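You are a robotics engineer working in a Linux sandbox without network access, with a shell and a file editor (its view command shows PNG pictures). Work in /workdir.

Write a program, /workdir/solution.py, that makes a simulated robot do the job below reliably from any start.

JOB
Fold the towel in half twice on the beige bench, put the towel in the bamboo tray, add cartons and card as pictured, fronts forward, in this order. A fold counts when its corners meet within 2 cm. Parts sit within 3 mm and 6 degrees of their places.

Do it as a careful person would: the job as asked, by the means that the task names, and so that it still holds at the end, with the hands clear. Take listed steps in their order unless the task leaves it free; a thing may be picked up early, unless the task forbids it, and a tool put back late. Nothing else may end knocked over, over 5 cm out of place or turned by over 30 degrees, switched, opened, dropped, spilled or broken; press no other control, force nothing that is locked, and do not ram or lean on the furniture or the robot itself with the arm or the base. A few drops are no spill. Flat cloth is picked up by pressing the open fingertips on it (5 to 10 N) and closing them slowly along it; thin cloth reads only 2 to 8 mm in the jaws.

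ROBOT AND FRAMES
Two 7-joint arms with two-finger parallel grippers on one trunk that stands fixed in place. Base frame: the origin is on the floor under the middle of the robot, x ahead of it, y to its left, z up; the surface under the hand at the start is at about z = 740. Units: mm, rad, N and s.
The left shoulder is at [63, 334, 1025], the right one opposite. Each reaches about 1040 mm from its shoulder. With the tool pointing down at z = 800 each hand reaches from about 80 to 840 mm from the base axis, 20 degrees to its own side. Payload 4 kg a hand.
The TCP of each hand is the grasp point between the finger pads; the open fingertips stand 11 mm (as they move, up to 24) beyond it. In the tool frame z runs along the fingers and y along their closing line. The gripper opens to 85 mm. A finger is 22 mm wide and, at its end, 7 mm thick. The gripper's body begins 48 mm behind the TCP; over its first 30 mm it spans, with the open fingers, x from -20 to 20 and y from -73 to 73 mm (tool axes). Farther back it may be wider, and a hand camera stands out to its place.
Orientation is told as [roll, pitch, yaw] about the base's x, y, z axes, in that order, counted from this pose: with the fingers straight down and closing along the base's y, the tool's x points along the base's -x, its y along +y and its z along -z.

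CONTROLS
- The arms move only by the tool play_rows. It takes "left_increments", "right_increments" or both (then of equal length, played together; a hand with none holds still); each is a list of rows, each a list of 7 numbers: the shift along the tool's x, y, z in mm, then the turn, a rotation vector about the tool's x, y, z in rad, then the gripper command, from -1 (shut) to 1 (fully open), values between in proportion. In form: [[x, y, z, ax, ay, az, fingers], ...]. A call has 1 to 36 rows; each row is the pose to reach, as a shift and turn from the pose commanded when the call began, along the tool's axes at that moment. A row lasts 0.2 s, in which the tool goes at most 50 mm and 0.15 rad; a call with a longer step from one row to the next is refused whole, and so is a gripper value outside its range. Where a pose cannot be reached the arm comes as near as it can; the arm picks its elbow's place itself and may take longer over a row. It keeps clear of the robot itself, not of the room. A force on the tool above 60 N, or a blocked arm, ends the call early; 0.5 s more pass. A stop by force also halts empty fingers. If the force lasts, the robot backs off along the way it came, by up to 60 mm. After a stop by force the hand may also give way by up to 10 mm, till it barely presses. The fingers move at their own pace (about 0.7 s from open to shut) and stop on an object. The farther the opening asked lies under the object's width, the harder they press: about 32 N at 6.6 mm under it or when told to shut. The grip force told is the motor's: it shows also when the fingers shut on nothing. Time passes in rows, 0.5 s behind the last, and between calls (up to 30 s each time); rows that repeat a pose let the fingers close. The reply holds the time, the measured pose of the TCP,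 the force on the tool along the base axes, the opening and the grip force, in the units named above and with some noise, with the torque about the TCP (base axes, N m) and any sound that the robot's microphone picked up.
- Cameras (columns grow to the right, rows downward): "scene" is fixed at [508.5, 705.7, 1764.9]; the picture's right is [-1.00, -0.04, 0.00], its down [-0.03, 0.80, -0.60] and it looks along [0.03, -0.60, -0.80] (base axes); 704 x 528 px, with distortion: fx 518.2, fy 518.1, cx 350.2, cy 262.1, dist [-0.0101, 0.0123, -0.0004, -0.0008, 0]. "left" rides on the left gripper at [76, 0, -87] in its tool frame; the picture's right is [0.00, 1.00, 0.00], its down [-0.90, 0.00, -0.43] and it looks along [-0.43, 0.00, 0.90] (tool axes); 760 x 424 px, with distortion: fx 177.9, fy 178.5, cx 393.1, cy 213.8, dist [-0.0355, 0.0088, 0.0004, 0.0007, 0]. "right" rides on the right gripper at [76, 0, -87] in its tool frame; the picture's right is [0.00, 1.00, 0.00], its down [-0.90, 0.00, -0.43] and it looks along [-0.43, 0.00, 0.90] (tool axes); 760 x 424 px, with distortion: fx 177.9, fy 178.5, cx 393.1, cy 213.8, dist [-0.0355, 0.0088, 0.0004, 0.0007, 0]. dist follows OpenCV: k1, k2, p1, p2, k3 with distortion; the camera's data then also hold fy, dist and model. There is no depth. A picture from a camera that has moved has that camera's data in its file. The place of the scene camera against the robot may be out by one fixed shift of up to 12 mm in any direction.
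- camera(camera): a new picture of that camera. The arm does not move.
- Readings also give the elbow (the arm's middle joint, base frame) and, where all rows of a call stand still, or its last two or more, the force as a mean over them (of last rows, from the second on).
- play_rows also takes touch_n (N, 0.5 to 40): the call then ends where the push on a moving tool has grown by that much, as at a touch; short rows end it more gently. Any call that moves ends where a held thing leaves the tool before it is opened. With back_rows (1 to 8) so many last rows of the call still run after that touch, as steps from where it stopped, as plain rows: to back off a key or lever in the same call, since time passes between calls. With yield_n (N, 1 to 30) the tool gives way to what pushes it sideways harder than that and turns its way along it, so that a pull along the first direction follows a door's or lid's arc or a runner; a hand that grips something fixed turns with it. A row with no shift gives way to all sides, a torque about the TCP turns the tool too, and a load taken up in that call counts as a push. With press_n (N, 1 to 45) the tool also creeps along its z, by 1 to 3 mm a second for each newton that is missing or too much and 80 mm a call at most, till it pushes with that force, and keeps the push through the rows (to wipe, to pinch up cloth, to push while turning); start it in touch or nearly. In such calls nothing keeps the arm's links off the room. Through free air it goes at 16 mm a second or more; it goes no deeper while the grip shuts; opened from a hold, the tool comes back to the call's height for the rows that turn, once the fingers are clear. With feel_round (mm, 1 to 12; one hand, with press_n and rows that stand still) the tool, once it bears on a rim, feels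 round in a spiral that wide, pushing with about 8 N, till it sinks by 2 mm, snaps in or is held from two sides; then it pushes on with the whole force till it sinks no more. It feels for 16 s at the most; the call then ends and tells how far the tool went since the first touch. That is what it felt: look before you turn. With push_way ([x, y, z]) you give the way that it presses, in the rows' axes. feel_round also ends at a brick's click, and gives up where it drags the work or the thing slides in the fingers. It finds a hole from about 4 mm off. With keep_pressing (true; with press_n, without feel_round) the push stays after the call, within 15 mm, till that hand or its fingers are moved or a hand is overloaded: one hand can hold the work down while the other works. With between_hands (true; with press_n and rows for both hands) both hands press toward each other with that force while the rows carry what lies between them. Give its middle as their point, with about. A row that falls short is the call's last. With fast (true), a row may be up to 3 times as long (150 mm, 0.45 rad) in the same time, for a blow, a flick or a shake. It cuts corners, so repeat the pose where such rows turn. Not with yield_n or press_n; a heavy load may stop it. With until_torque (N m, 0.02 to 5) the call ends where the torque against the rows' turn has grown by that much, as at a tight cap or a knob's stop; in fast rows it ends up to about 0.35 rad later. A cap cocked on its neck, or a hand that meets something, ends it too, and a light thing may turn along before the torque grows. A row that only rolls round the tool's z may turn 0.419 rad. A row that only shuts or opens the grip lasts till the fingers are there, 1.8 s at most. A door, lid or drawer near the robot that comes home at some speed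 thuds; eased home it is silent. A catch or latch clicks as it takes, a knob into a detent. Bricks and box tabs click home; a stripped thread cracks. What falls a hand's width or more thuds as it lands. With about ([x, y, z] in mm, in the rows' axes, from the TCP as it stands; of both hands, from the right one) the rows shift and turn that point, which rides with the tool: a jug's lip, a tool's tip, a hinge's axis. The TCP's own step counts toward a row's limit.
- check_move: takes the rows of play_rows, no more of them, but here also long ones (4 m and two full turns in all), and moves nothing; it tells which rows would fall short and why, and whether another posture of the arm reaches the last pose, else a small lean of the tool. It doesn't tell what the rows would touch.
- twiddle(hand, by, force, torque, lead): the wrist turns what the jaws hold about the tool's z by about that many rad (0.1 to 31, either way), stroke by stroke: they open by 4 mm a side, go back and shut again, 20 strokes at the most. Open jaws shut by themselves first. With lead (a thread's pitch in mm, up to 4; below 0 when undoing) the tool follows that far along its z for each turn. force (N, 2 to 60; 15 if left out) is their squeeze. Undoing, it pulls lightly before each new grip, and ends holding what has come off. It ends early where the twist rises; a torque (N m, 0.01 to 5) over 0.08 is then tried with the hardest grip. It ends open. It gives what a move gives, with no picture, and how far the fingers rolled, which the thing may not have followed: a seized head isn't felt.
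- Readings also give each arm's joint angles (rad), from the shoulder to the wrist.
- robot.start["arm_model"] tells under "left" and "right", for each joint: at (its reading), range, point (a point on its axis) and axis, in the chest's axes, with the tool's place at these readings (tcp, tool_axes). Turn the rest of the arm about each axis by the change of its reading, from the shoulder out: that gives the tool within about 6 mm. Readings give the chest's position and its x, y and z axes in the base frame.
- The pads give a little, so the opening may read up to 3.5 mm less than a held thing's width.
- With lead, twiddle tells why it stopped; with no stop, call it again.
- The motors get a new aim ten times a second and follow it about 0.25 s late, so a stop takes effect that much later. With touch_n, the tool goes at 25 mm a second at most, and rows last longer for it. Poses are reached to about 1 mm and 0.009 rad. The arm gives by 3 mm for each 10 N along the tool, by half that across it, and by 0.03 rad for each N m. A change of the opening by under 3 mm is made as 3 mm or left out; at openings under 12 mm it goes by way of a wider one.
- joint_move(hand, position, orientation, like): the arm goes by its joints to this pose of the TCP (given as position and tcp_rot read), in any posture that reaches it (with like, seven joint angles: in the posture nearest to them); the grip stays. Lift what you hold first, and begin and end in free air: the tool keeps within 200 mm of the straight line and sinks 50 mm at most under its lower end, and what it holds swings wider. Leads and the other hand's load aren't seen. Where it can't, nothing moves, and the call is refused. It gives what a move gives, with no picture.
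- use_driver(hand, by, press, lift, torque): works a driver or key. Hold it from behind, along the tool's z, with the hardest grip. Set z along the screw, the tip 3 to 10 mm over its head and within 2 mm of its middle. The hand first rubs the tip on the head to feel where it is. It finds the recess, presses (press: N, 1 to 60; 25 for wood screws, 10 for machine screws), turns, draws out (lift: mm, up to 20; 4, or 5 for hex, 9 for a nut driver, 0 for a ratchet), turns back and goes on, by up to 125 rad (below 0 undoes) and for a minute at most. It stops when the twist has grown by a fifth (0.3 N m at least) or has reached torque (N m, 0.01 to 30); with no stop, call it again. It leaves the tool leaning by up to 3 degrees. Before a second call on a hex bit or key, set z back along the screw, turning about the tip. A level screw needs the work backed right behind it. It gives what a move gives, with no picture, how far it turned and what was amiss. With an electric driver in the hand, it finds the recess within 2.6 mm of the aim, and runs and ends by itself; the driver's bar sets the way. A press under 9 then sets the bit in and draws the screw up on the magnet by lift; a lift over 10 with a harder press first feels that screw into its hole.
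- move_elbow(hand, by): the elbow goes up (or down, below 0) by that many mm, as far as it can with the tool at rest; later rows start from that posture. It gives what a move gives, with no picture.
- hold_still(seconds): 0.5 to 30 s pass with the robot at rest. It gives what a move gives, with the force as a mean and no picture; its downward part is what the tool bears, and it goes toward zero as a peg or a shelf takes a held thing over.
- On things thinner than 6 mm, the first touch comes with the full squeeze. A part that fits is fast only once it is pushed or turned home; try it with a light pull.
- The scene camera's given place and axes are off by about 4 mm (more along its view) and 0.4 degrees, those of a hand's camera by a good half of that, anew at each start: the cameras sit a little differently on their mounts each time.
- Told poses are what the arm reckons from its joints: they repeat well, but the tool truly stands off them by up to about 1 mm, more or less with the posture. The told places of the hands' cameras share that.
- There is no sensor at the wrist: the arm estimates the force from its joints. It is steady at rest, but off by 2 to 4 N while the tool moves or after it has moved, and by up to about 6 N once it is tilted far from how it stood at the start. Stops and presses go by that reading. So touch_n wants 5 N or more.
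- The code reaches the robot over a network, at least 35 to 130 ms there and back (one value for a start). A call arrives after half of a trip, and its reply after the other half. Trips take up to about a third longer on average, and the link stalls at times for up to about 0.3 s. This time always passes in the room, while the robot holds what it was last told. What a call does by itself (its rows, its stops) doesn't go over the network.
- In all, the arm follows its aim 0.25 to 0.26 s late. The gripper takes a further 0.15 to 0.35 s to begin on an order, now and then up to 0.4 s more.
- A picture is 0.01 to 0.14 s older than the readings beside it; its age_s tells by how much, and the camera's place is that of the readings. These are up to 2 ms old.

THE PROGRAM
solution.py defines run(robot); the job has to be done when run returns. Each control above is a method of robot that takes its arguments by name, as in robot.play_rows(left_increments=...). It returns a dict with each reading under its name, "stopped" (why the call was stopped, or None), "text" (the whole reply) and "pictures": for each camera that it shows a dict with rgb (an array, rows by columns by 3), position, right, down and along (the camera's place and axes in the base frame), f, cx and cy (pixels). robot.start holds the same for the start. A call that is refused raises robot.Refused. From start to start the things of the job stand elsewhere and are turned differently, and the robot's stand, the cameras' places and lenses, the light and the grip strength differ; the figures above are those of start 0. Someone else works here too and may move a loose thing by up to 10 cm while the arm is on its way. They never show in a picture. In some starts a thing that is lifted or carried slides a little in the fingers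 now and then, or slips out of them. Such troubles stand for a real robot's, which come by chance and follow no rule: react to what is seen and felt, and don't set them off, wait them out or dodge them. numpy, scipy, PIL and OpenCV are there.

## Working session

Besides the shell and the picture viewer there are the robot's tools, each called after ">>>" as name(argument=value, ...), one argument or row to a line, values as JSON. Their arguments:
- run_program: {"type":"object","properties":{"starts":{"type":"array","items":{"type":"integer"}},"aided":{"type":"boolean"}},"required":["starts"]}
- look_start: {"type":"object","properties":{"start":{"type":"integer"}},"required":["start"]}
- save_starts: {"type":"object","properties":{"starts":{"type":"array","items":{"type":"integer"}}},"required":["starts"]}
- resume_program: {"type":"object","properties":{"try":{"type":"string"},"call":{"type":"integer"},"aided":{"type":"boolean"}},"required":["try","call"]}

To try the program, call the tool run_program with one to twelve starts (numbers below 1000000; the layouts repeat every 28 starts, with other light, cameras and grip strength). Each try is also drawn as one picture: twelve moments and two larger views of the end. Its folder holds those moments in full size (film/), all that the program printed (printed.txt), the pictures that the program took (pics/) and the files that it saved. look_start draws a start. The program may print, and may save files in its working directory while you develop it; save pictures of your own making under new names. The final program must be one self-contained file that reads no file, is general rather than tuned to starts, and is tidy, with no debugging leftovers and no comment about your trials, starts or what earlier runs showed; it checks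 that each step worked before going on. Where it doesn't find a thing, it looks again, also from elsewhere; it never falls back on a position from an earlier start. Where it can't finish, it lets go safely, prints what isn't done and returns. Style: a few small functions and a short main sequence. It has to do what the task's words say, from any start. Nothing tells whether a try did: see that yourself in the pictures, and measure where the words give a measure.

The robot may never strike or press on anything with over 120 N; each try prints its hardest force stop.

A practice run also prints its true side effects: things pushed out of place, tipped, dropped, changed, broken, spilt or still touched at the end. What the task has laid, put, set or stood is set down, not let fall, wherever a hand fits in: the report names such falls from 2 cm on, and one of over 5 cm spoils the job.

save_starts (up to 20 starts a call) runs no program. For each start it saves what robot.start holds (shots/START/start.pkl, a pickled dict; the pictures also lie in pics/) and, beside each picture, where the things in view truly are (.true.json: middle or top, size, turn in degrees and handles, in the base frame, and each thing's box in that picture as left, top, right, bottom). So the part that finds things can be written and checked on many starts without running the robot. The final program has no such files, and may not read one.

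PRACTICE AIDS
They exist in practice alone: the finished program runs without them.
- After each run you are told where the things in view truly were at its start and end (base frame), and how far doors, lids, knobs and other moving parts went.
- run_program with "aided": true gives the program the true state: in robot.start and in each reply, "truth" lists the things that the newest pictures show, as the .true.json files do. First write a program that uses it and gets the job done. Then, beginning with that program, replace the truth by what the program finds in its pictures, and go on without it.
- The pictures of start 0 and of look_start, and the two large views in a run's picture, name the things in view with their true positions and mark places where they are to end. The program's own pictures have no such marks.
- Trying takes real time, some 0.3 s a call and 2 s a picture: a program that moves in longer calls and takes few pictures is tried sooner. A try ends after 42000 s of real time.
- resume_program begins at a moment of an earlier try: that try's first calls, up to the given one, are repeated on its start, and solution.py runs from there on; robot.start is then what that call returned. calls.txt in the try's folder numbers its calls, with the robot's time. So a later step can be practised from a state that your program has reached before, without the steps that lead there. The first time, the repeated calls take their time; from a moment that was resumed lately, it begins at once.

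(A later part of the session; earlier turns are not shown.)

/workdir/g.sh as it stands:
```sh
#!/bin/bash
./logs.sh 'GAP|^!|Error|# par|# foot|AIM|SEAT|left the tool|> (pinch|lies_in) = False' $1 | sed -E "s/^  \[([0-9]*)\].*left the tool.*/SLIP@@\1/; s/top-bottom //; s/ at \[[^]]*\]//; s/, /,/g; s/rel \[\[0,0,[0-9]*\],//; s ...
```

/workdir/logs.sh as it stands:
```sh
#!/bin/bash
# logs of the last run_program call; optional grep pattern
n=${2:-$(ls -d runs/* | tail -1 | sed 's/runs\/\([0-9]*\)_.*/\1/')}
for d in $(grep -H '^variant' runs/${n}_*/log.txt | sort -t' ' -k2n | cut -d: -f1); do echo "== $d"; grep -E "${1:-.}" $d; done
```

>>> run_program(
  starts=[687,715,714,705,743,708,709,717,716,719],
  aided=true,
)

```text
start 687: the program ran to its end; ended at 249 s after 140 calls; force stops 0; side effects: none; picture: runs/059_start687/film.png
truly, at the start (base frame, mm): towel middle [677.0, 185.0, 743.0], its own corners [[532.0, 354.0, 745.0], [508.0, 41.0, 743.0], [825.0, 18.0, 743.0], [847.0, 330.0, 743.0]], 100% lying open; beige bench top [865.0, 20.0, 740.0], turned -90.0 degrees; bamboo tray top [623.0, -202.0, 745.0], turned -90.0 degrees; price card middle [544.0, -380.0, 776.0], turned -177.0 degrees; small cream carton middle [765.0, -378.0, 785.0], turned -124.0 degrees; large wash carton middle [665.0, -380.0, 807.0], turned -45.0 degrees
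truly, at the end (base frame, mm): towel middle [619.0, -197.0, 758.0], its own corners [[691.0, -122.0, 748.0], [699.0, -137.0, 768.0], [694.0, -121.0, 759.0], [698.0, -121.0, 753.0]], 25% lying open; beige bench top [865.0, 20.0, 740.0], turned -90.0 degrees; bamboo tray top [623.0, -202.0, 745.0], turned -90.0 degrees; price card middle [505.0, -201.0, 777.0], turned -90.0 degrees; small cream carton middle [760.0, -159.0, 791.0], turned -90.0 degrees; large wash carton middle [760.0, -251.0, 813.0], turned -90.0 degrees; price card rest middle [544.0, -379.0, 751.0], turned -176.0 degrees

start 715: the program ran to its end; ended at 253 s after 151 calls; force stops 0; side effects: none; picture: runs/059_start715/film.png
truly, at the start (base frame, mm): towel middle [677.0, 185.0, 743.0], its own corners [[532.0, 354.0, 745.0], [508.0, 41.0, 743.0], [825.0, 18.0, 743.0], [847.0, 330.0, 743.0]], 100% lying open; beige bench top [865.0, 20.0, 740.0], turned -90.0 degrees; bamboo tray top [623.0, -202.0, 745.0], turned -90.0 degrees; price card middle [544.0, -380.0, 776.0], turned -177.0 degrees; small cream carton middle [765.0, -378.0, 785.0], turned -124.0 degrees; large wash carton middle [665.0, -380.0, 807.0], turned -45.0 degrees; price card rest middle [544.0, -380.0, 751.0], turned -177.0 degrees; bamboo tray middle [644.0, -202.0, 755.0], turned -90.0 degrees
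truly, at the end (base frame, mm): towel middle [621.0, -198.0, 758.0], its own corners [[691.0, -125.0, 748.0], [701.0, -134.0, 767.0], [698.0, -120.0, 759.0], [699.0, -122.0, 752.0]], 24% lying open; beige bench top [865.0, 20.0, 740.0], turned -90.0 degrees; bamboo tray top [623.0, -202.0, 745.0], turned -90.0 degrees; price card middle [504.0, -203.0, 777.0], turned -90.0 degrees; small cream carton middle [760.0, -160.0, 791.0], turned -90.0 degrees; large wash carton middle [761.0, -251.0, 813.0], turned -90.0 degrees; price card rest middle [544.0, -379.0, 751.0], turned -176.0 degrees

start 714: the program ran to its end; ended at 488 s after 347 calls; force stops 0; side effects: none; picture: runs/059_start714/film.png
truly, at the start (base frame, mm): towel middle [747.0, 225.0, 743.0], its own corners [[573.0, 363.0, 745.0], [608.0, 51.0, 743.0], [923.0, 89.0, 743.0], [887.0, 399.0, 743.0]], 100% lying open; beige bench top [865.0, 70.0, 740.0], turned -90.0 degrees; bamboo tray top [623.0, -152.0, 745.0], turned -90.0 degrees; price card middle [521.0, -297.0, 776.0], turned -176.0 degrees; small cream carton middle [690.0, -330.0, 785.0], turned 152.0 degrees; large wash carton middle [504.0, -381.0, 807.0], turned 176.0 degrees; price card rest middle [521.0, -297.0, 751.0], turned -176.0 degrees; bamboo tray middle [644.0, -152.0, 755.0], turned -90.0 degrees
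truly, at the end (base frame, mm): towel middle [622.0, -148.0, 758.0], its own corners [[699.0, -77.0, 748.0], [692.0, -75.0, 769.0], [697.0, -72.0, 760.0], [705.0, -74.0, 753.0]], 26% lying open; beige bench top [865.0, 70.0, 740.0], turned -90.0 degrees; bamboo tray top [623.0, -152.0, 745.0], turned -90.0 degrees; price card middle [504.0, -151.0, 777.0], turned -90.0 degrees; small cream carton middle [759.0, -108.0, 791.0], turned -89.0 degrees; large wash carton middle [759.0, -202.0, 813.0], turned -90.0 degrees; price card rest middle [521.0, -297.0, 751.0], turned -174.0 degrees

start 705: the program ran to its end; ended at 264 s after 148 calls; force stops 0; side effects: none; picture: runs/059_start705/film.png
truly, at the start (base frame, mm): towel middle [650.0, 209.0, 743.0], its own corners [[481.0, 353.0, 745.0], [505.0, 40.0, 743.0], [822.0, 67.0, 743.0], [795.0, 378.0, 743.0]], 100% lying open; beige bench top [865.0, 20.0, 740.0], turned -90.0 degrees; bamboo tray top [623.0, -202.0, 745.0], turned -90.0 degrees; price card middle [555.0, -375.0, 776.0], turned 157.0 degrees; small cream carton middle [758.0, -373.0, 785.0], turned 21.0 degrees; large wash carton middle [654.0, -387.0, 807.0], turned -5.0 degrees; price card rest middle [555.0, -375.0, 751.0], turned 157.0 degrees; bamboo tray middle [644.0, -202.0, 755.0], turned -90.0 degrees
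truly, at the end (base frame, mm): towel middle [618.0, -197.0, 758.0], its own corners [[699.0, -128.0, 748.0], [694.0, -131.0, 767.0], [698.0, -124.0, 759.0], [702.0, -126.0, 754.0]], 25% lying open; beige bench top [865.0, 20.0, 740.0], turned -90.0 degrees; bamboo tray top [623.0, -202.0, 745.0], turned -90.0 degrees; price card middle [505.0, -203.0, 777.0], turned -90.0 degrees; small cream carton middle [759.0, -160.0, 791.0], turned -90.0 degrees; large wash carton middle [760.0, -253.0, 813.0], turned -90.0 degrees; price card rest middle [555.0, -376.0, 751.0], turned 156.0 degrees

start 743: the program ran to its end; ended at 240 s after 140 calls; force stops 0; side effects: none; picture: runs/059_start743/film.png
truly, at the start (base frame, mm): towel middle [677.0, 185.0, 743.0], its own corners [[532.0, 354.0, 745.0], [508.0, 41.0, 743.0], [825.0, 18.0, 743.0], [847.0, 330.0, 743.0]], 100% lying open; beige bench top [865.0, 20.0, 740.0], turned -90.0 degrees; bamboo tray top [623.0, -202.0, 745.0], turned -90.0 degrees; price card middle [544.0, -380.0, 776.0], turned -177.0 degrees; small cream carton middle [765.0, -378.0, 785.0], turned -124.0 degrees; large wash carton middle [665.0, -380.0, 807.0], turned -45.0 degrees; price card rest middle [544.0, -380.0, 751.0], turned -177.0 degrees; bamboo tray middle [644.0, -202.0, 755.0], turned -90.0 degrees; header card middle [865.0, -639.0, 841.0], turned 0.0 degrees
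truly, at the end (base frame, mm): towel middle [618.0, -198.0, 757.0], its own corners [[687.0, -115.0, 748.0], [690.0, -129.0, 766.0], [686.0, -114.0, 760.0], [692.0, -115.0, 753.0]], 26% lying open; beige bench top [865.0, 20.0, 740.0], turned -90.0 degrees; bamboo tray top [623.0, -202.0, 745.0], turned -90.0 degrees; price card middle [504.0, -203.0, 777.0], turned -90.0 degrees; small cream carton middle [761.0, -159.0, 791.0], turned -90.0 degrees; large wash carton middle [761.0, -252.0, 813.0], turned -90.0 degrees; price card rest middle [544.0, -380.0, 751.0], turned -178.0 degrees

start 708: the program ran to its end; ended at 237 s after 147 calls; force stops 0; side effects: none; picture: runs/059_start708/film.png
truly, at the start (base frame, mm): towel middle [609.0, 125.0, 743.0], its own corners [[422.0, 245.0, 745.0], [487.0, -62.0, 743.0], [798.0, 7.0, 743.0], [731.0, 312.0, 743.0]], 100% lying open; beige bench top [765.0, -30.0, 740.0], turned -90.0 degrees; bamboo tray top [523.0, -252.0, 745.0], turned -90.0 degrees; price card middle [487.0, -408.0, 776.0], turned 180.0 degrees; small cream carton middle [753.0, -345.0, 785.0], turned -110.0 degrees; large wash carton middle [617.0, -409.0, 807.0], turned -164.0 degrees; price card rest middle [487.0, -408.0, 751.0], turned 180.0 degrees; bamboo tray middle [544.0, -252.0, 755.0], turned -90.0 degrees
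truly, at the end (base frame, mm): towel middle [524.0, -249.0, 757.0], its own corners [[594.0, -174.0, 748.0], [597.0, -176.0, 768.0], [596.0, -166.0, 759.0], [600.0, -170.0, 753.0]], 25% lying open; beige bench top [765.0, -30.0, 740.0], turned -90.0 degrees; bamboo tray top [523.0, -252.0, 745.0], turned -90.0 degrees; price card middle [405.0, -252.0, 777.0], turned -90.0 degrees; small cream carton middle [661.0, -210.0, 791.0], turned -90.0 degrees; large wash carton middle [660.0, -302.0, 813.0], turned -90.0 degrees; price card rest middle [487.0, -406.0, 751.0], turned -179.0 degrees; bamboo tray middle [544.0, -252.0, 755.0], turned -90.0 degrees

start 709: the program ran to its end; ended at 255 s after 149 calls; force stops 0; side effects: none; picture: runs/059_start709/film.png
truly, at the start (base frame, mm): towel middle [494.0, 117.0, 743.0], its own corners [[324.0, 260.0, 745.0], [350.0, -53.0, 743.0], [667.0, -24.0, 743.0], [638.0, 288.0, 743.0]], 100% lying open; beige bench top [665.0, -80.0, 740.0], turned -90.0 degrees; bamboo tray top [423.0, -302.0, 745.0], turned -90.0 degrees; price card middle [330.0, -455.0, 776.0], turned -166.0 degrees; small cream carton middle [513.0, -485.0, 785.0], turned -134.0 degrees; large wash carton middle [638.0, -426.0, 807.0], turned 122.0 degrees; price card rest middle [330.0, -455.0, 751.0], turned -166.0 degrees; bamboo tray middle [444.0, -302.0, 755.0], turned -90.0 degrees; header card middle [665.0, -739.0, 841.0], turned 0.0 degrees
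truly, at the end (base frame, mm): towel middle [423.0, -300.0, 758.0], its own corners [[498.0, -228.0, 748.0], [491.0, -224.0, 769.0], [495.0, -220.0, 760.0], [504.0, -225.0, 753.0]], 25% lying open; beige bench top [665.0, -80.0, 740.0], turned -90.0 degrees; bamboo tray top [423.0, -302.0, 745.0], turned -90.0 degrees; price card middle [305.0, -302.0, 777.0], turned -90.0 degrees; small cream carton middle [560.0, -259.0, 791.0], turned -90.0 degrees; large wash carton middle [561.0, -351.0, 813.0], turned -90.0 degrees; price card rest middle [330.0, -455.0, 751.0], turned -166.0 degrees; bamboo tray middle [444.0, -302.0, 755.0], turned -90.0 degrees; header card middle [665.0, -739.0, 841.0], turned 0.0 degrees

start 717: the program ran to its end; ended at 264 s after 136 calls; force stops 0; side effects: none; picture: runs/059_start717/film.png
truly, at the start (base frame, mm): towel middle [606.0, 210.0, 743.0], its own corners [[485.0, 396.0, 745.0], [419.0, 89.0, 743.0], [730.0, 25.0, 743.0], [794.0, 331.0, 743.0]], 100% lying open; beige bench top [765.0, 70.0, 740.0], turned -90.0 degrees; bamboo tray top [523.0, -152.0, 745.0], turned -90.0 degrees; price card middle [428.0, -338.0, 776.0], turned 175.0 degrees; small cream carton middle [555.0, -330.0, 785.0], turned 86.0 degrees; large wash carton middle [639.0, -322.0, 807.0], turned 101.0 degrees; bamboo tray middle [544.0, -152.0, 755.0], turned -90.0 degrees; new bud box middle [680.0, -735.0, 778.0], turned -86.0 degrees; price card rest middle [428.0, -338.0, 751.0], turned 175.0 degrees
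truly, at the end (base frame, mm): towel middle [522.0, -151.0, 757.0], its own corners [[596.0, -74.0, 748.0], [599.0, -85.0, 767.0], [595.0, -71.0, 759.0], [599.0, -72.0, 753.0]], 26% lying open; beige bench top [765.0, 70.0, 740.0], turned -90.0 degrees; bamboo tray top [523.0, -152.0, 745.0], turned -90.0 degrees; small cream carton middle [660.0, -109.0, 791.0], turned -90.0 degrees; large wash carton middle [660.0, -202.0, 813.0], turned -90.0 degrees; price card rest middle [428.0, -337.0, 751.0], turned 176.0 degrees; header card middle [765.0, -589.0, 841.0], turned 0.0 degrees; new bud box middle [680.0, -735.0, 778.0], turned -86.0 degrees

start 716: the program ran to its end; ended at 296 s after 168 calls; force stops 0; side effects: none; picture: runs/059_start716/film.png
truly, at the start (base frame, mm): towel middle [487.0, 307.0, 743.0], its own corners [[293.0, 415.0, 745.0], [377.0, 113.0, 743.0], [683.0, 200.0, 743.0], [597.0, 501.0, 743.0]], 100% lying open; beige bench top [665.0, 120.0, 740.0], turned -90.0 degrees; bamboo tray top [423.0, -102.0, 745.0], turned -90.0 degrees; price card middle [314.0, -299.0, 776.0], turned 179.0 degrees; small cream carton middle [660.0, -177.0, 785.0], turned -142.0 degrees; large wash carton middle [526.0, -267.0, 807.0], turned 1.0 degrees; bamboo tray middle [444.0, -102.0, 755.0], turned -90.0 degrees; new bud box middle [580.0, -685.0, 778.0], turned -86.0 degrees; price card rest middle [314.0, -299.0, 751.0], turned 179.0 degrees; header card middle [665.0, -539.0, 841.0], turned 0.0 degrees
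truly, at the end (base frame, mm): towel middle [425.0, -103.0, 757.0], its own corners [[497.0, -29.0, 748.0], [499.0, -34.0, 768.0], [495.0, -21.0, 760.0], [503.0, -23.0, 753.0]], 26% lying open; beige bench top [665.0, 120.0, 740.0], turned -90.0 degrees; bamboo tray top [424.0, -103.0, 745.0], turned -90.0 degrees; price card middle [306.0, -104.0, 777.0], turned -89.0 degrees; small cream carton middle [561.0, -60.0, 791.0], turned -90.0 degrees; large wash carton middle [561.0, -152.0, 813.0], turned -90.0 degrees; header card middle [665.0, -539.0, 841.0], turned 0.0 degrees; price card rest middle [314.0, -300.0, 751.0], turned 178.0 degrees; new bud box middle [580.0, -685.0, 778.0], turned -86.0 degrees; lane divider middle [665.0, -580.0, 798.0], turned 0.0 degrees; card rest middle [665.0, -560.0, 755.0], turned 0.0 degrees; new bud box middle [668.0, -685.0, 778.0], turned 93.0 degrees

start 719: the program ran to its end; ended at 273 s after 160 calls; force stops 0; side effects: none; picture: runs/059_start719/film.png
truly, at the start (base frame, mm): towel middle [540.0, 141.0, 743.0], its own corners [[372.0, 287.0, 745.0], [393.0, -26.0, 743.0], [710.0, -3.0, 743.0], [687.0, 309.0, 743.0]], 100% lying open; beige bench top [715.0, -30.0, 740.0], turned -90.0 degrees; bamboo tray top [473.0, -252.0, 745.0], turned -90.0 degrees; price card middle [424.0, -411.0, 776.0], turned 173.0 degrees; small cream carton middle [551.0, -434.0, 785.0], turned -160.0 degrees; large wash carton middle [384.0, -480.0, 807.0], turned 98.0 degrees; price card rest middle [424.0, -411.0, 751.0], turned 173.0 degrees; bamboo tray middle [494.0, -252.0, 755.0], turned -90.0 degrees; header card middle [715.0, -689.0, 841.0], turned 0.0 degrees; card rest middle [715.0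, -710.0, 755.0], turned 0.0 degrees
truly, at the end (base frame, mm): towel middle [472.0, -250.0, 757.0], its own corners [[538.0, -171.0, 748.0], [546.0, -181.0, 767.0], [541.0, -168.0, 760.0], [549.0, -169.0, 752.0]], 25% lying open; beige bench top [715.0, -30.0, 740.0], turned -90.0 degrees; bamboo tray top [473.0, -252.0, 745.0], turned -90.0 degrees; price card middle [355.0, -252.0, 777.0], turned -90.0 degrees; small cream carton middle [610.0, -210.0, 791.0], turned -90.0 degrees; large wash carton middle [611.0, -302.0, 813.0], turned -90.0 degrees; price card rest middle [424.0, -409.0, 751.0], turned 172.0 degrees; bamboo tray middle [494.0, -252.0, 755.0], turned -90.0 degrees; header card middle [715.0, -689.0, 841.0], turned 0.0 degrees
```

```bash
cd /workdir; n=$(ls runs | tail -1 | cut -c1-3); ./g.sh $n | sed -E 's/(step [0-9]+ )\1+/\1/g; s/ st [0-9]+ [^ ]*//; s/stopped in row ([0-9]+)[^;]*; the commanded pose is now the measured one/r\1/g'
```

```text
708 1 [6,7,7] [4,6,5] fold2 14 [2,3,24],[-4,13,15],[5,7,8] step 6 tray 10 [3,-2,28],[2,8,19],[5,4,13] step 10 b[0,2,46] tilt 1 OK[0,1,0] p[0,2,44] tilt 1 OK[1,1,1] y[0,2,47] OK[0,1,1] 
717 1 [5,8,7] [4,7,5] fold2 15 [2,-5,22],[-6,8,15],[4,7,8] step 13 tray 15 [3,-11,27],[-1,3,19],[3,2,13] step 13 b[0,2,48] tilt 1 OK[0,1,0] p[-1,1,46] tilt 1 OK[0,2,1] y[0,0,43] OK[1,1,1] 
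687 1 [6,7,7] [6,7,4] fold2 16 [2,-3,24],[-5,11,15],[7,7,7] step 12 tray 17 [8,-15,28],[3,1,19],[7,1,13] step 15 b[0,1,46] tilt 1 OK[0,2,0] p[0,2,46] tilt 1 OK[0,2,1] y[0,2,46] OK[0,2,1] 
716 1 [4,9,7] [3,9,5] fold2 14 [2,2,24],[-8,12,15],[3,8,8] step 9 tray 13 [1,-5,28],[-2,8,20],[5,6,13] step 12 SLIP_159 ! carry r5 SEAT blue False [-28,-115,-6] yaw 0 b[0,3,46] tilt 1 OK[0,1,0] p[0,1,46] tilt 2 OK[1,1,1] y[1,-1,45] y[1,0,44] OK[1,0,1] yaw -89 
719 1 [6,6,7] [9,6,4] fold2 20 [5,-8,24],[-5,9,15],[10,5,7] step 15 fold2 13 [5,0,22],[-2,10,15],[10,6,7] step 9 tray 14 [8,-10,27],[3,3,20],[11,2,12] step 14 b[2,2,44] tilt 1 OK[1,1,0] p[0,1,43] tilt 1 OK[0,1,1] y[0,0,48] OK[0,1,1] 
705 1 [4,8,7] [3,8,5] fold2 21 [-11,10,23],[-13,16,14],[3,9,8] step 5 tray 9 [-5,-3,27],[-1,4,19],[3,2,14] step 8 b[-1,3,48] tilt 1 OK[0,0,0] p[-4,2,46] tilt 2 OK[0,1,1] y[0,0,45] OK[1,0,1] tilt 1 
709 1 [7,7,7] [5,7,5] fold2 16 [-8,7,24],[-10,13,15],[4,7,8] step 3 tray 13 [-7,4,29],[-3,8,20],[6,3,13] step 3 b[1,3,46] tilt 1 OK[1,2,0] p[0,2,46] tilt 2 OK[0,2,1] y[1,0,44] tilt 1 y[0,1,46] tilt 1 OK[0,1,1] 
714 1 [5,8,7] [4,8,5] fold2 14 [-6,6,25],[-9,11,15],[3,8,8] step 3 tray 13 [-7,2,29],[-2,5,20],[6,2,13] step 4 SLIP_172 ! carry r5 SEAT blue False [-253,-178,-6] yaw 175 b[-1,1,48] OK[-1,1,0] p[-5,1,47] tilt 1 p[-7,2,47] tilt 2 p[-6,-2,47] tilt 2 p[-8,0,48] tilt 1 p[-8,1,46] tilt 1 p[-10,1,47] tilt 1 p[-11,-1,47] tilt 1 p[-13,2,47] tilt 1 p[-11,-4,48] tilt 1 p[-13,0,47] tilt 1 p[-12,-2,48] tilt 1 p[-12,-4,46] tilt 1 p[-12,0,47] ! insert the pink carton does not go into its seat SEAT pink False [-69,-219,-5] yaw 152 SLIP_400 ! carry r5 SEAT pink False [-61,-228,-5] yaw 154 p[-1,2,48] tilt 1 OK[-1,3,1] yaw -89 y[-1,2,45] OK[-1,2,1] tilt 2 
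715 1 [6,6,7] [6,8,5] fold2 12 [5,1,25],[0,12,15],[6,7,8] step 9 tray 14 [10,-9,27],[7,5,19],[8,3,12] step 13 b[2,3,46] yaw -89 tilt 1 OK[1,2,0] p[-3,1,44] tilt 1 OK[0,1,1] y[-1,0,46] OK[-1,0,1] tilt 3 
743 1 [4,7,7] [4,7,5] fold2 14 [2,-2,22],[-6,10,15],[5,7,8] step 11 tray 16 [3,-14,26],[-1,1,20],[5,0,13] step 15 b[2,3,46] yaw -89 tilt 1 OK[1,1,0] p[1,2,45] tilt 1 OK[1,2,1] y[0,0,47] OK[-1,0,1] tilt 3 
```

```bash
cd /workdir; ls; wc -l src/*; cat build.sh; cat g.sh; ls runs | tail -30
```

```text
__pycache__
build.sh
dev
dv.py
fits.py
g.sh
judge.py
k.sh
logs.sh
mont.py
ms.py
order.sh
pics
r.sh
runs
shots
show.py
solution.py
src
start0
t_a.py
t_b.py
t_bench.py
t_bl.py
t_c.py
t_card.py
t_card2.py
t_d.py
t_e.py
t_edge.py
t_edge2.py
t_edge3.py
t_edge4.py
t_edge5.py
t_edge6.py
t_f.py
t_faces.py
t_g.py
t_h.py
t_hand.py
t_hand2.py
t_hand3.py
t_i.py
t_j.py
t_k.py
t_m.py
t_o1.py
t_q.py
t_s.py
t_seat.py
t_st.py
t_sv.py
t_sv2.py
t_top.py
t_x.py
t_z.py
tw.py
v
vis.py
xf.py
  200 src/a_motion.py
  150 src/b_vision.py
  162 src/c_things.py
  300 src/d_towel.py
  124 src/dbg.py
  284 src/e_items.py
   20 src/f_main.py
 1240 total
#!/bin/bash
cat src/[a-f]_*.py src/dbg.py dev/$1.py > solution.py; rm -f /tmp/variant_*; python3 -m pyflakes solution.py 2>/dev/null; python3 -c "import ast;ast.parse(open('solution.py').read())"
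#!/bin/bash
./logs.sh 'GAP|^!|Error|# par|# foot|AIM|SEAT|left the tool|> (pinch|lies_in) = False' $1 | sed -E "s/^  \[([0-9]*)\].*left the tool.*/SLIP@@\1/; s/top-bottom //; s/ at \[[^]]*\]//; s/, /,/g; s/rel \[\[0,0,[0-9]*\],//; s/\]\] top [0-9.]*/]/; s/ top [0-9.]*//; s/# foot ([0-9]*).*/f\1/; s/GAP ?//; s/\.0\b//g; s/ yaw -90//; s/ tilt 0//; s/AIM (.)[a-z]* /\1/; s/SEAT [a-z]* True /OK/; s/(right|left) \[/[/g; s/@@/_/; s/== runs\/[0-9]*_start([0-9]*).*/@\1/" | cut -c1-140 | tr '\n' ' ' | tr '@' '\n'; echo
051_start1010
051_start1011
052_start1011
053_start1011
054_start1011
055_start1011
056_start1010
057_start1002
058_start680
058_start681
058_start682
058_start683
058_start684
058_start685
058_start686
058_start687
058_start688
058_start689
058_start690
058_start691
059_start687
059_start705
059_start708
059_start709
059_start714
059_start715
059_start716
059_start717
059_start719
059_start743
```

```bash
cd /workdir; cat src/a_*.py src/b_*.py
```

```text
"""Fold a towel twice, lay it in the tray, then stand two cartons and a price card in the tray."""
import copy
from collections import namedtuple
from contextlib import suppress

import cv2
import numpy as np
from scipy.spatial.transform import Rotation

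X, Y, Z = np.eye(3)
BENCH = 740.0
CLEAR = 915.0
SHOULDER = {'left': np.array([63.0, 334.0, 1025.0]), 'right': np.array([63.0, -334.0, 1025.0])}
SIDE = {'left': 1, 'right': -1}
PARKED = {'left': [400.0, 540.0, 1040.0], 'right': [400.0, -500.0, 1040.0]}
UNTWISTED = [-0.55, 0.25, 0.0, 1.65, 0.0, 1.25, 2.1]
WRIST_BACK = 310.0
FULL_REACH = 728.0
FINGERS_DOWN = np.diag([-1.0, 1.0, -1.0])


class Trouble(Exception):
    """A step that did not work."""


# ---------------------------------------------------------------- moving the arms
# A pose is [x, y, z, yaw, lean about base x, lean about base y, opening], in mm and degrees.
# A place is a 4 x 4 matrix.

def at(point, z):
    return np.array([point[0], point[1], z], float)


def heading(yaw):
    return np.array([np.cos(np.radians(yaw)), np.sin(np.radians(yaw)), 0.0])


def turned(degrees):
    return Rotation.from_rotvec(degrees, degrees=True).as_matrix()


def nearest_turn(angle, to, period=360.0):
    return angle - period * np.round((angle - to) / period)


def axes_of(pose):
    return turned([pose[4], pose[5], 0]) @ turned(Z * pose[3]) @ FINGERS_DOWN


def pose_of(point, yaw, opening, lean=(0, 0), tip=(0, 0, 0)):
    """The pose that puts the tool's point `tip` at `point`."""
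    pose = np.array([*point, yaw, lean[0], lean[1], opening], float)
    pose[:3] -= axes_of(pose) @ tip
    return pose


def changed(pose, by=(0, 0, 0), z=None, opening=None):
    pose = np.array(pose, float)
    pose[:3] += by
    pose[2] = pose[2] if z is None else z
    pose[6] = pose[6] if opening is None else opening
    return pose


def place_of(point, yaw=0.0, axes=None):
    place = np.eye(4)
    place[:3, :3] = turned(Z * yaw) if axes is None else axes
    place[:3, 3] = point
    return place


def carried(place, points):
    return np.asarray(points, float) @ place[:3, :3].T + place[:3, 3]


def yaw_of(place):
    return np.degrees(np.arctan2(place[1, 0], place[0, 0]))


def tilt_of(place):
    return np.degrees(np.arctan2(np.linalg.norm(place[:2, 2]), place[2, 2]))


def tool_place(pose):
    return place_of(pose[:3], axes=axes_of(pose))


def tool_pose(hand, place, opening, last_joint=0.0):
    """The pose for a place of the tool, its yaw wound as that angle of the last joint has it."""
    axes = place[:3, :3] @ FINGERS_DOWN
    normal = np.cross(Z, axes[:, 2])
    lean = normal / max(np.linalg.norm(normal), 1e-9) * np.degrees(np.arctan2(np.linalg.norm(normal), axes[2, 2]))
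    outward = place[:3, 3] - SHOULDER[hand]
    wound = np.degrees(np.arctan2(outward[1], outward[0]) + SIDE[hand] * (np.pi - last_joint))
    return np.array([*place[:3, 3], nearest_turn(yaw_of(turned(-lean) @ axes), wound), lean[0], lean[1], opening])


def to_wrist(hand, pose):
    return pose[:3] - WRIST_BACK * axes_of(pose)[:, 2] - SHOULDER[hand]


def stretch(hand, poses):
    return max(np.linalg.norm(to_wrist(hand, pose)) for pose in poses)


def within_reach(hand, pose, reach=FULL_REACH):
    """The pose, drawn level toward the shoulder as far as the arm's length asks."""
    wrist = to_wrist(hand, pose)
    spare = np.sqrt(reach ** 2 - wrist[2] ** 2) / np.linalg.norm(wrist[:2])
    return changed(pose, by=at(wrist, 0) * min(0.0, spare - 1))


class Arms:
    """Moves the hands through lists of poses and keeps the newest readings."""

    def __init__(self, robot):
        self.robot, self.reading = robot, dict(robot.start)
        self.opening = {hand: 85.0 for hand in SIDE}
        self.mount, self.gain = {}, {}

    def pose(self, hand):
        axes = Rotation.from_euler('xyz', self.reading[hand + '_tcp_rot']).as_matrix() @ FINGERS_DOWN
        place = place_of(self.reading[hand + '_position'], axes=axes)
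        return tool_pose(hand, place, self.opening[hand], self.reading[hand + '_joint angles'][6])

    def width(self, hand):
        return self.reading[hand + '_gripper_width']

    def play(self, paths, step=45.0, **options):
        """Takes each hand through its poses; returns why the move ended early, or None."""
        rows = {hand: [self.pose(hand)] for hand in paths}
        for leg in zip(*paths.values()):
            spans = [goal - rows[hand][-1] for hand, goal in zip(paths, leg)]
            count = max(max(np.linalg.norm(s[:3]) / step, np.linalg.norm(s[3:6]) / 7.0, 1) for s in spans)
            for hand, goal in zip(paths, leg):
                rows[hand] += list(np.linspace(rows[hand][-1], goal, int(np.ceil(count)) + 1)[1:])
        for first in range(1, len(rows[hand]), 36):
            part = {hand: [within_reach(hand, pose) for pose in path[first:first + 36]] for hand, path in rows.items()}
            try:
                self.reading.update(self.robot.play_rows(
                    **{hand + '_increments': self._increments(hand, path) for hand, path in part.items()}, **options))
            except self.robot.Refused as refusal:
                return str(refusal)
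            self.opening.update({hand: path[-1][6] for hand, path in part.items()})
            if self.reading['stopped']:
                return self.reading['stopped']
            if 'press_n' not in options and any(np.abs(self.pose(hand) - path[-1]).max() > 20 for hand, path in part.items()):
                return 'a pose was not reached'
        return None

    def _increments(self, hand, path):
        now = self.pose(hand)
        back = axes_of(now).T
        return [[*(back @ (pose[:3] - now[:3])).tolist(), *Rotation.from_matrix(back @ axes_of(pose)).as_rotvec().tolist(),
                 float(np.clip(pose[6] / 42.5 - 1, -1, 1))] for pose in path]

    def both(self, paths, **options):
        why = self.play(paths, **options)
        if why:
            raise Trouble(why)

    def move(self, hand, *poses, **options):
        self.both({hand: poses}, **options)

    def feel(self, hand, pose):
        """Moves slowly toward the pose, till the tool touches something; tells whether it did."""
        return self.play({hand: [pose]}, step=5, touch_n=6) is not None

    def grip(self, hand, opening):
        self.move(hand, changed(self.pose(hand), opening=opening))

    def travel(self, hand, pose):
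        """Takes an empty hand up, over everything on the bench, and down to the pose."""
        now = self.pose(hand)
        self.move(hand, changed(now, z=max(now[2], CLEAR)), changed(pose, z=max(pose[2], CLEAR)), pose)

    def park(self, hand):
        """Lifts an empty hand, draws it back and untwists the arm, so that no joint is near its end."""
        now, point = self.pose(hand), PARKED[hand]
        self.play({hand: [changed(now, z=point[2]), np.array([*point, *now[3:]])]})
        with suppress(self.robot.Refused):
            self.reading.update(self.robot.joint_move(hand=hand, position=point, orientation=[0, 0, SIDE[hand] * np.pi / 2], like=UNTWISTED))

    def clear(self):
        """Opens the fingers where they are, then lifts the hands and parks them."""
        for hand in SIDE:
            self.play({hand: [changed(self.pose(hand), opening=max(self.opening[hand], min(self.width(hand) + 25, 85)))]})
        for hand in SIDE:
            self.park(hand)

    def picture(self, camera):
        return self.robot.camera(camera=camera)['pictures'][camera]

    def view(self, hand):
        picture, pose = self.picture(hand), self.pose(hand)
        if hand not in self.mount and self.width(hand) > 84:
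            self.mount.update(camera_mount(hand, picture, pose))
        if hand not in self.gain:
            self.gain.update(white_balance(hand, View(picture, pose)))
        return View(picture, pose, self.mount.get(hand), self.width(hand), self.gain.get(hand, 1))


# ---------------------------------------------------------------- pictures
# A shape is a list of (shade, points, closed): a convex body or an open chain of edges, inside
# which the named shade is stronger than outside.

def block(xs, ys, zs):
    return np.array([[x, y, z] for x in xs for y in ys for z in zs], float)


SHADES = {
    'dark': lambda r, g, b: -(r + g + b) / 3,
    'teal': lambda r, g, b: g - r,
    'blue': lambda r, g, b: b - r,
    'bluish': lambda r, g, b: 210 * (b - r) / (r + b + 35),
    'pink': lambda r, g, b: 1.5 * (r + b - 2 * g),
    'yellow': lambda r, g, b: 200 * (g - b) / (g + b + 30),
    'bamboo': lambda r, g, b: 250 * (r - b) / (r + b + 30),
}
BEIGE = np.array([1, 1, 0.895])
# Colours by log(red / green), log(blue / green) and the brightest channel.
COLOURS = {
    'teal': lambda r, b, top: (r < -0.5) & (b < 0.02 - 0.2 * r) & (b > -0.15) & (top > 25),
    'blue': lambda r, b, top: (r < -0.15) & (b > 0.03 - 0.25 * r) & (top > 30),
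    'pink': lambda r, b, top: (r + b > 0.075) & (r > -0.04) & (b > -0.05) & (b < 0.24) & (top > 55),
    'yellow': lambda r, b, top: (b < -0.5 - 1.2 * np.maximum(r, 0)) & (r > -0.15) & (top > 50),
    'bamboo': lambda r, b, top: (r > 0.03) & (b < -0.24) & (r < 0.5) & (top > 40),
    'red': lambda r, b, top: (r > 0.55) & (b < 0.3) & (top > 50),
}


class View:
    """A picture freed of distortion, with the place of its camera."""

    def __init__(self, picture, pose=None, mount=None, width=85.0, gain=1):
        self.lens = np.array([[picture['f'], 0, picture['cx']], [0, picture['fy'], picture['cy']], [0, 0, 1]])
        rgb = cv2.GaussianBlur(np.float32(picture['rgb']) * np.float32(gain), (0, 0), 0.7)
        self.rgb = sample(rgb, cv2.initUndistortRectifyMap(self.lens, np.array(picture['dist'], float), None, self.lens,
                                                           rgb.shape[1::-1], cv2.CV_32FC2)[0])
        self.axes = np.array([picture['right'], picture['down'], picture['along']], float)
        self.eye = np.array(picture['position'], float) if mount is None else carried(tool_place(pose), mount)
        finger = np.vstack([block((-12, 12), (width / 2 - 1, width / 2 + 10), (22 - width ** 2 / 600, -10)),
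                            block((-20, 20), (width / 4, width / 2 + 45), (-48,))])
        bodies = [finger, finger * [1, -1, 1], block((-20, 20), (-73, 73), (-48, -78))]
        self.gripper = [] if pose is None else [carried(tool_place(pose), body) for body in bodies]

    def without(self, *bodies):
        """The view with the gripper and the given convex bodies blanked out."""
        view = copy.copy(self)
        view.rgb = self.rgb.copy()
        for body in (*self.gripper, *bodies):
            outline = cv2.convexHull(np.clip(self.pixels(body), -3000, 3000).round().astype(np.int32))
            cv2.fillConvexPoly(view.rgb, outline, (np.nan,) * 3)
        return view

    def pixels(self, points):
        seen = (points - self.eye) @ self.axes.T @ self.lens.T
        return seen[..., :2] / np.maximum(seen[..., 2:], 1.0)

    def point(self, pixel, z):
        ray = self.axes.T @ np.linalg.solve(self.lens, [*pixel, 1.0])
        return self.eye + ray * (z - self.eye[2]) / min(ray[2], -1e-6)

    def shade(self, name):
        return SHADES[name](*cv2.split(self.rgb))

    def colour(self, name):
        r, g, b = cv2.split(self.rgb + 1)
        return COLOURS[name](np.log(r / g), np.log(b / g), np.maximum(np.maximum(r, g), b)) + 0 * g

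    def flat(self, image, points):
        """The image's values at a grid of points; NaN outside the picture."""
        return sample(image, self.pixels(points))


def sample(image, pixels):
    return cv2.remap(image, pixels.astype(np.float32), None, cv2.INTER_LINEAR, borderValue=(np.nan,) * 3)


def grid(place, xs, ys):
    return carried(place, np.stack(np.broadcast_arrays(xs[:, None], ys[None, :], 0.0), -1))


def edge_marks(view, part, place, reach):
    """Points on a part's outline, its normals in the picture, and the nearest matching edges there."""
    shade, points, closed = part
    pixels = view.pixels(carried(place, points))
    order = list(cv2.convexHull(pixels.astype(np.float32), returnPoints=False).ravel()) if closed else list(range(len(points)))
    marks, normals = [], []
    for a, b in zip(order, order[1:] + order[:closed]):
        count = int(np.clip(np.linalg.norm(pixels[b] - pixels[a]) / 3, 8, 24))
        normal = (pixels[b] - pixels[a])[::-1] * [1, -1]
        normal *= np.sign(normal @ (pixels[a] - pixels.mean(axis=0))) / (np.linalg.norm(normal) + 1e-9)
        marks += list(np.linspace(points[a], points[b], 2 * count + 1)[1::2])
        normals += [normal] * count
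    marks, normals = np.array(marks), np.array(normals)
    start = view.pixels(carried(place, marks))
    steps = np.arange(-reach - 1.5, reach + 1.6, 0.5)
    profile = np.nan_to_num(sample(view.shade(shade), start[:, None] + steps[:, None] * normals[:, None]), nan=1e4)
    drop = profile[:, :-4] - profile[:, 4:]
    peaks = drop[:, 1:-1] * (drop[:, 1:-1] >= np.maximum(drop[:, :-2], drop[:, 2:]))
    best = 1 + np.argmax(peaks * (1 - 0.4 * np.abs(steps[3:-3]) / reach), axis=1)
    before, peak, after = (drop[np.arange(len(best)), best + k] for k in (-1, 0, 1))
    visible = profile.max(axis=1) < 1e4
    found = visible & (peaks.max(axis=1) > 6)
    offset = steps[2:-2][best] + 0.25 * found * (before - after) / np.minimum(before - 2 * peak + after, -1e-6)
    return marks, normals, start + offset[:, None] * normals, found * np.sqrt(np.clip(peak / 20, 0, 1)), visible


def fit(views, shape, place, play, reaches=(7, 4, 2.5, 2)):
    """Moves a shape onto its edges, with the given play (mm and degrees, in its own axes).

    Returns the place and the share of the visible outline that lies on an edge."""
    def moved(change):
        return place @ place_of(change[:3], axes=turned(change[3:]))

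    def misses(change):
        return np.concatenate([((view.pixels(carried(moved(change), marks)) - aims) * normals).sum(axis=1)
                               for view, (marks, normals, aims, _, _) in matches])

    change, play = np.zeros(6), np.maximum(play, 1e-3)
    for reach in reaches:
        matches = [(view, edge_marks(view, part, moved(change), reach)) for view in views for part in shape]
        strength, visible = (np.concatenate([match[k] for _, match in matches]) for k in (3, 4))
        for _ in range(5):
            miss = np.where(strength > 0, misses(change), 0)
            slopes = np.stack([misses(change + step) - misses(change - step) for step in np.eye(6) * 0.05], 1) * 10
            weight = strength / (1 + (4 * miss / reach) ** 2)
            change -= np.linalg.solve(slopes.T @ (weight[:, None] * slopes) + np.diag(1 / play ** 2),
                                      slopes.T @ (weight * miss) + change / play ** 2)
    return moved(change), np.mean((strength > 0) & (np.abs(misses(change)) < 1.2)) / max(np.mean(visible), 0.3)


PAD = np.array([[-11.6, 43.3, -23], [-11.6, 42.6, 8], [10.4, 42.6, 8], [10.4, 49.6, 8], [10.4, 49.6, 1]])
FINGERS = [('dark', PAD * [1, side, 1], False) for side in (1, -1)]


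def camera_mount(hand, picture, pose):
    """{hand: where its camera sits in the tool frame}, from where it sees the open fingers; empty if it doesn't."""
    view = View(picture)
    tool, share = fit([view], FINGERS, tool_place(pose), (2, 2, 2, 0, 0, 0), (16, 10, 6, 4, 2.5, 2))
    return {hand: tool[:3, :3].T @ (view.eye - tool[:3, 3])} if share > 0.75 else {}


def white_balance(hand, view):
    """{hand: the gains that give the bench its own colour in that camera}; empty if the view shows too little of it."""
    rgb = view.flat(view.without().rgb, grid(place_of(Z * BENCH), np.arange(480, 1000, 8), np.arange(-300, 550, 8))) + 1
    tint = rgb / rgb[..., 1:2] / BEIGE
    bench = (rgb[..., 1] > 90) & (np.abs(tint - 1).max(axis=2) < 0.17)
    return {hand: 1 / np.median(tint[bench], axis=0)} if bench.sum() > 300 else {}
```

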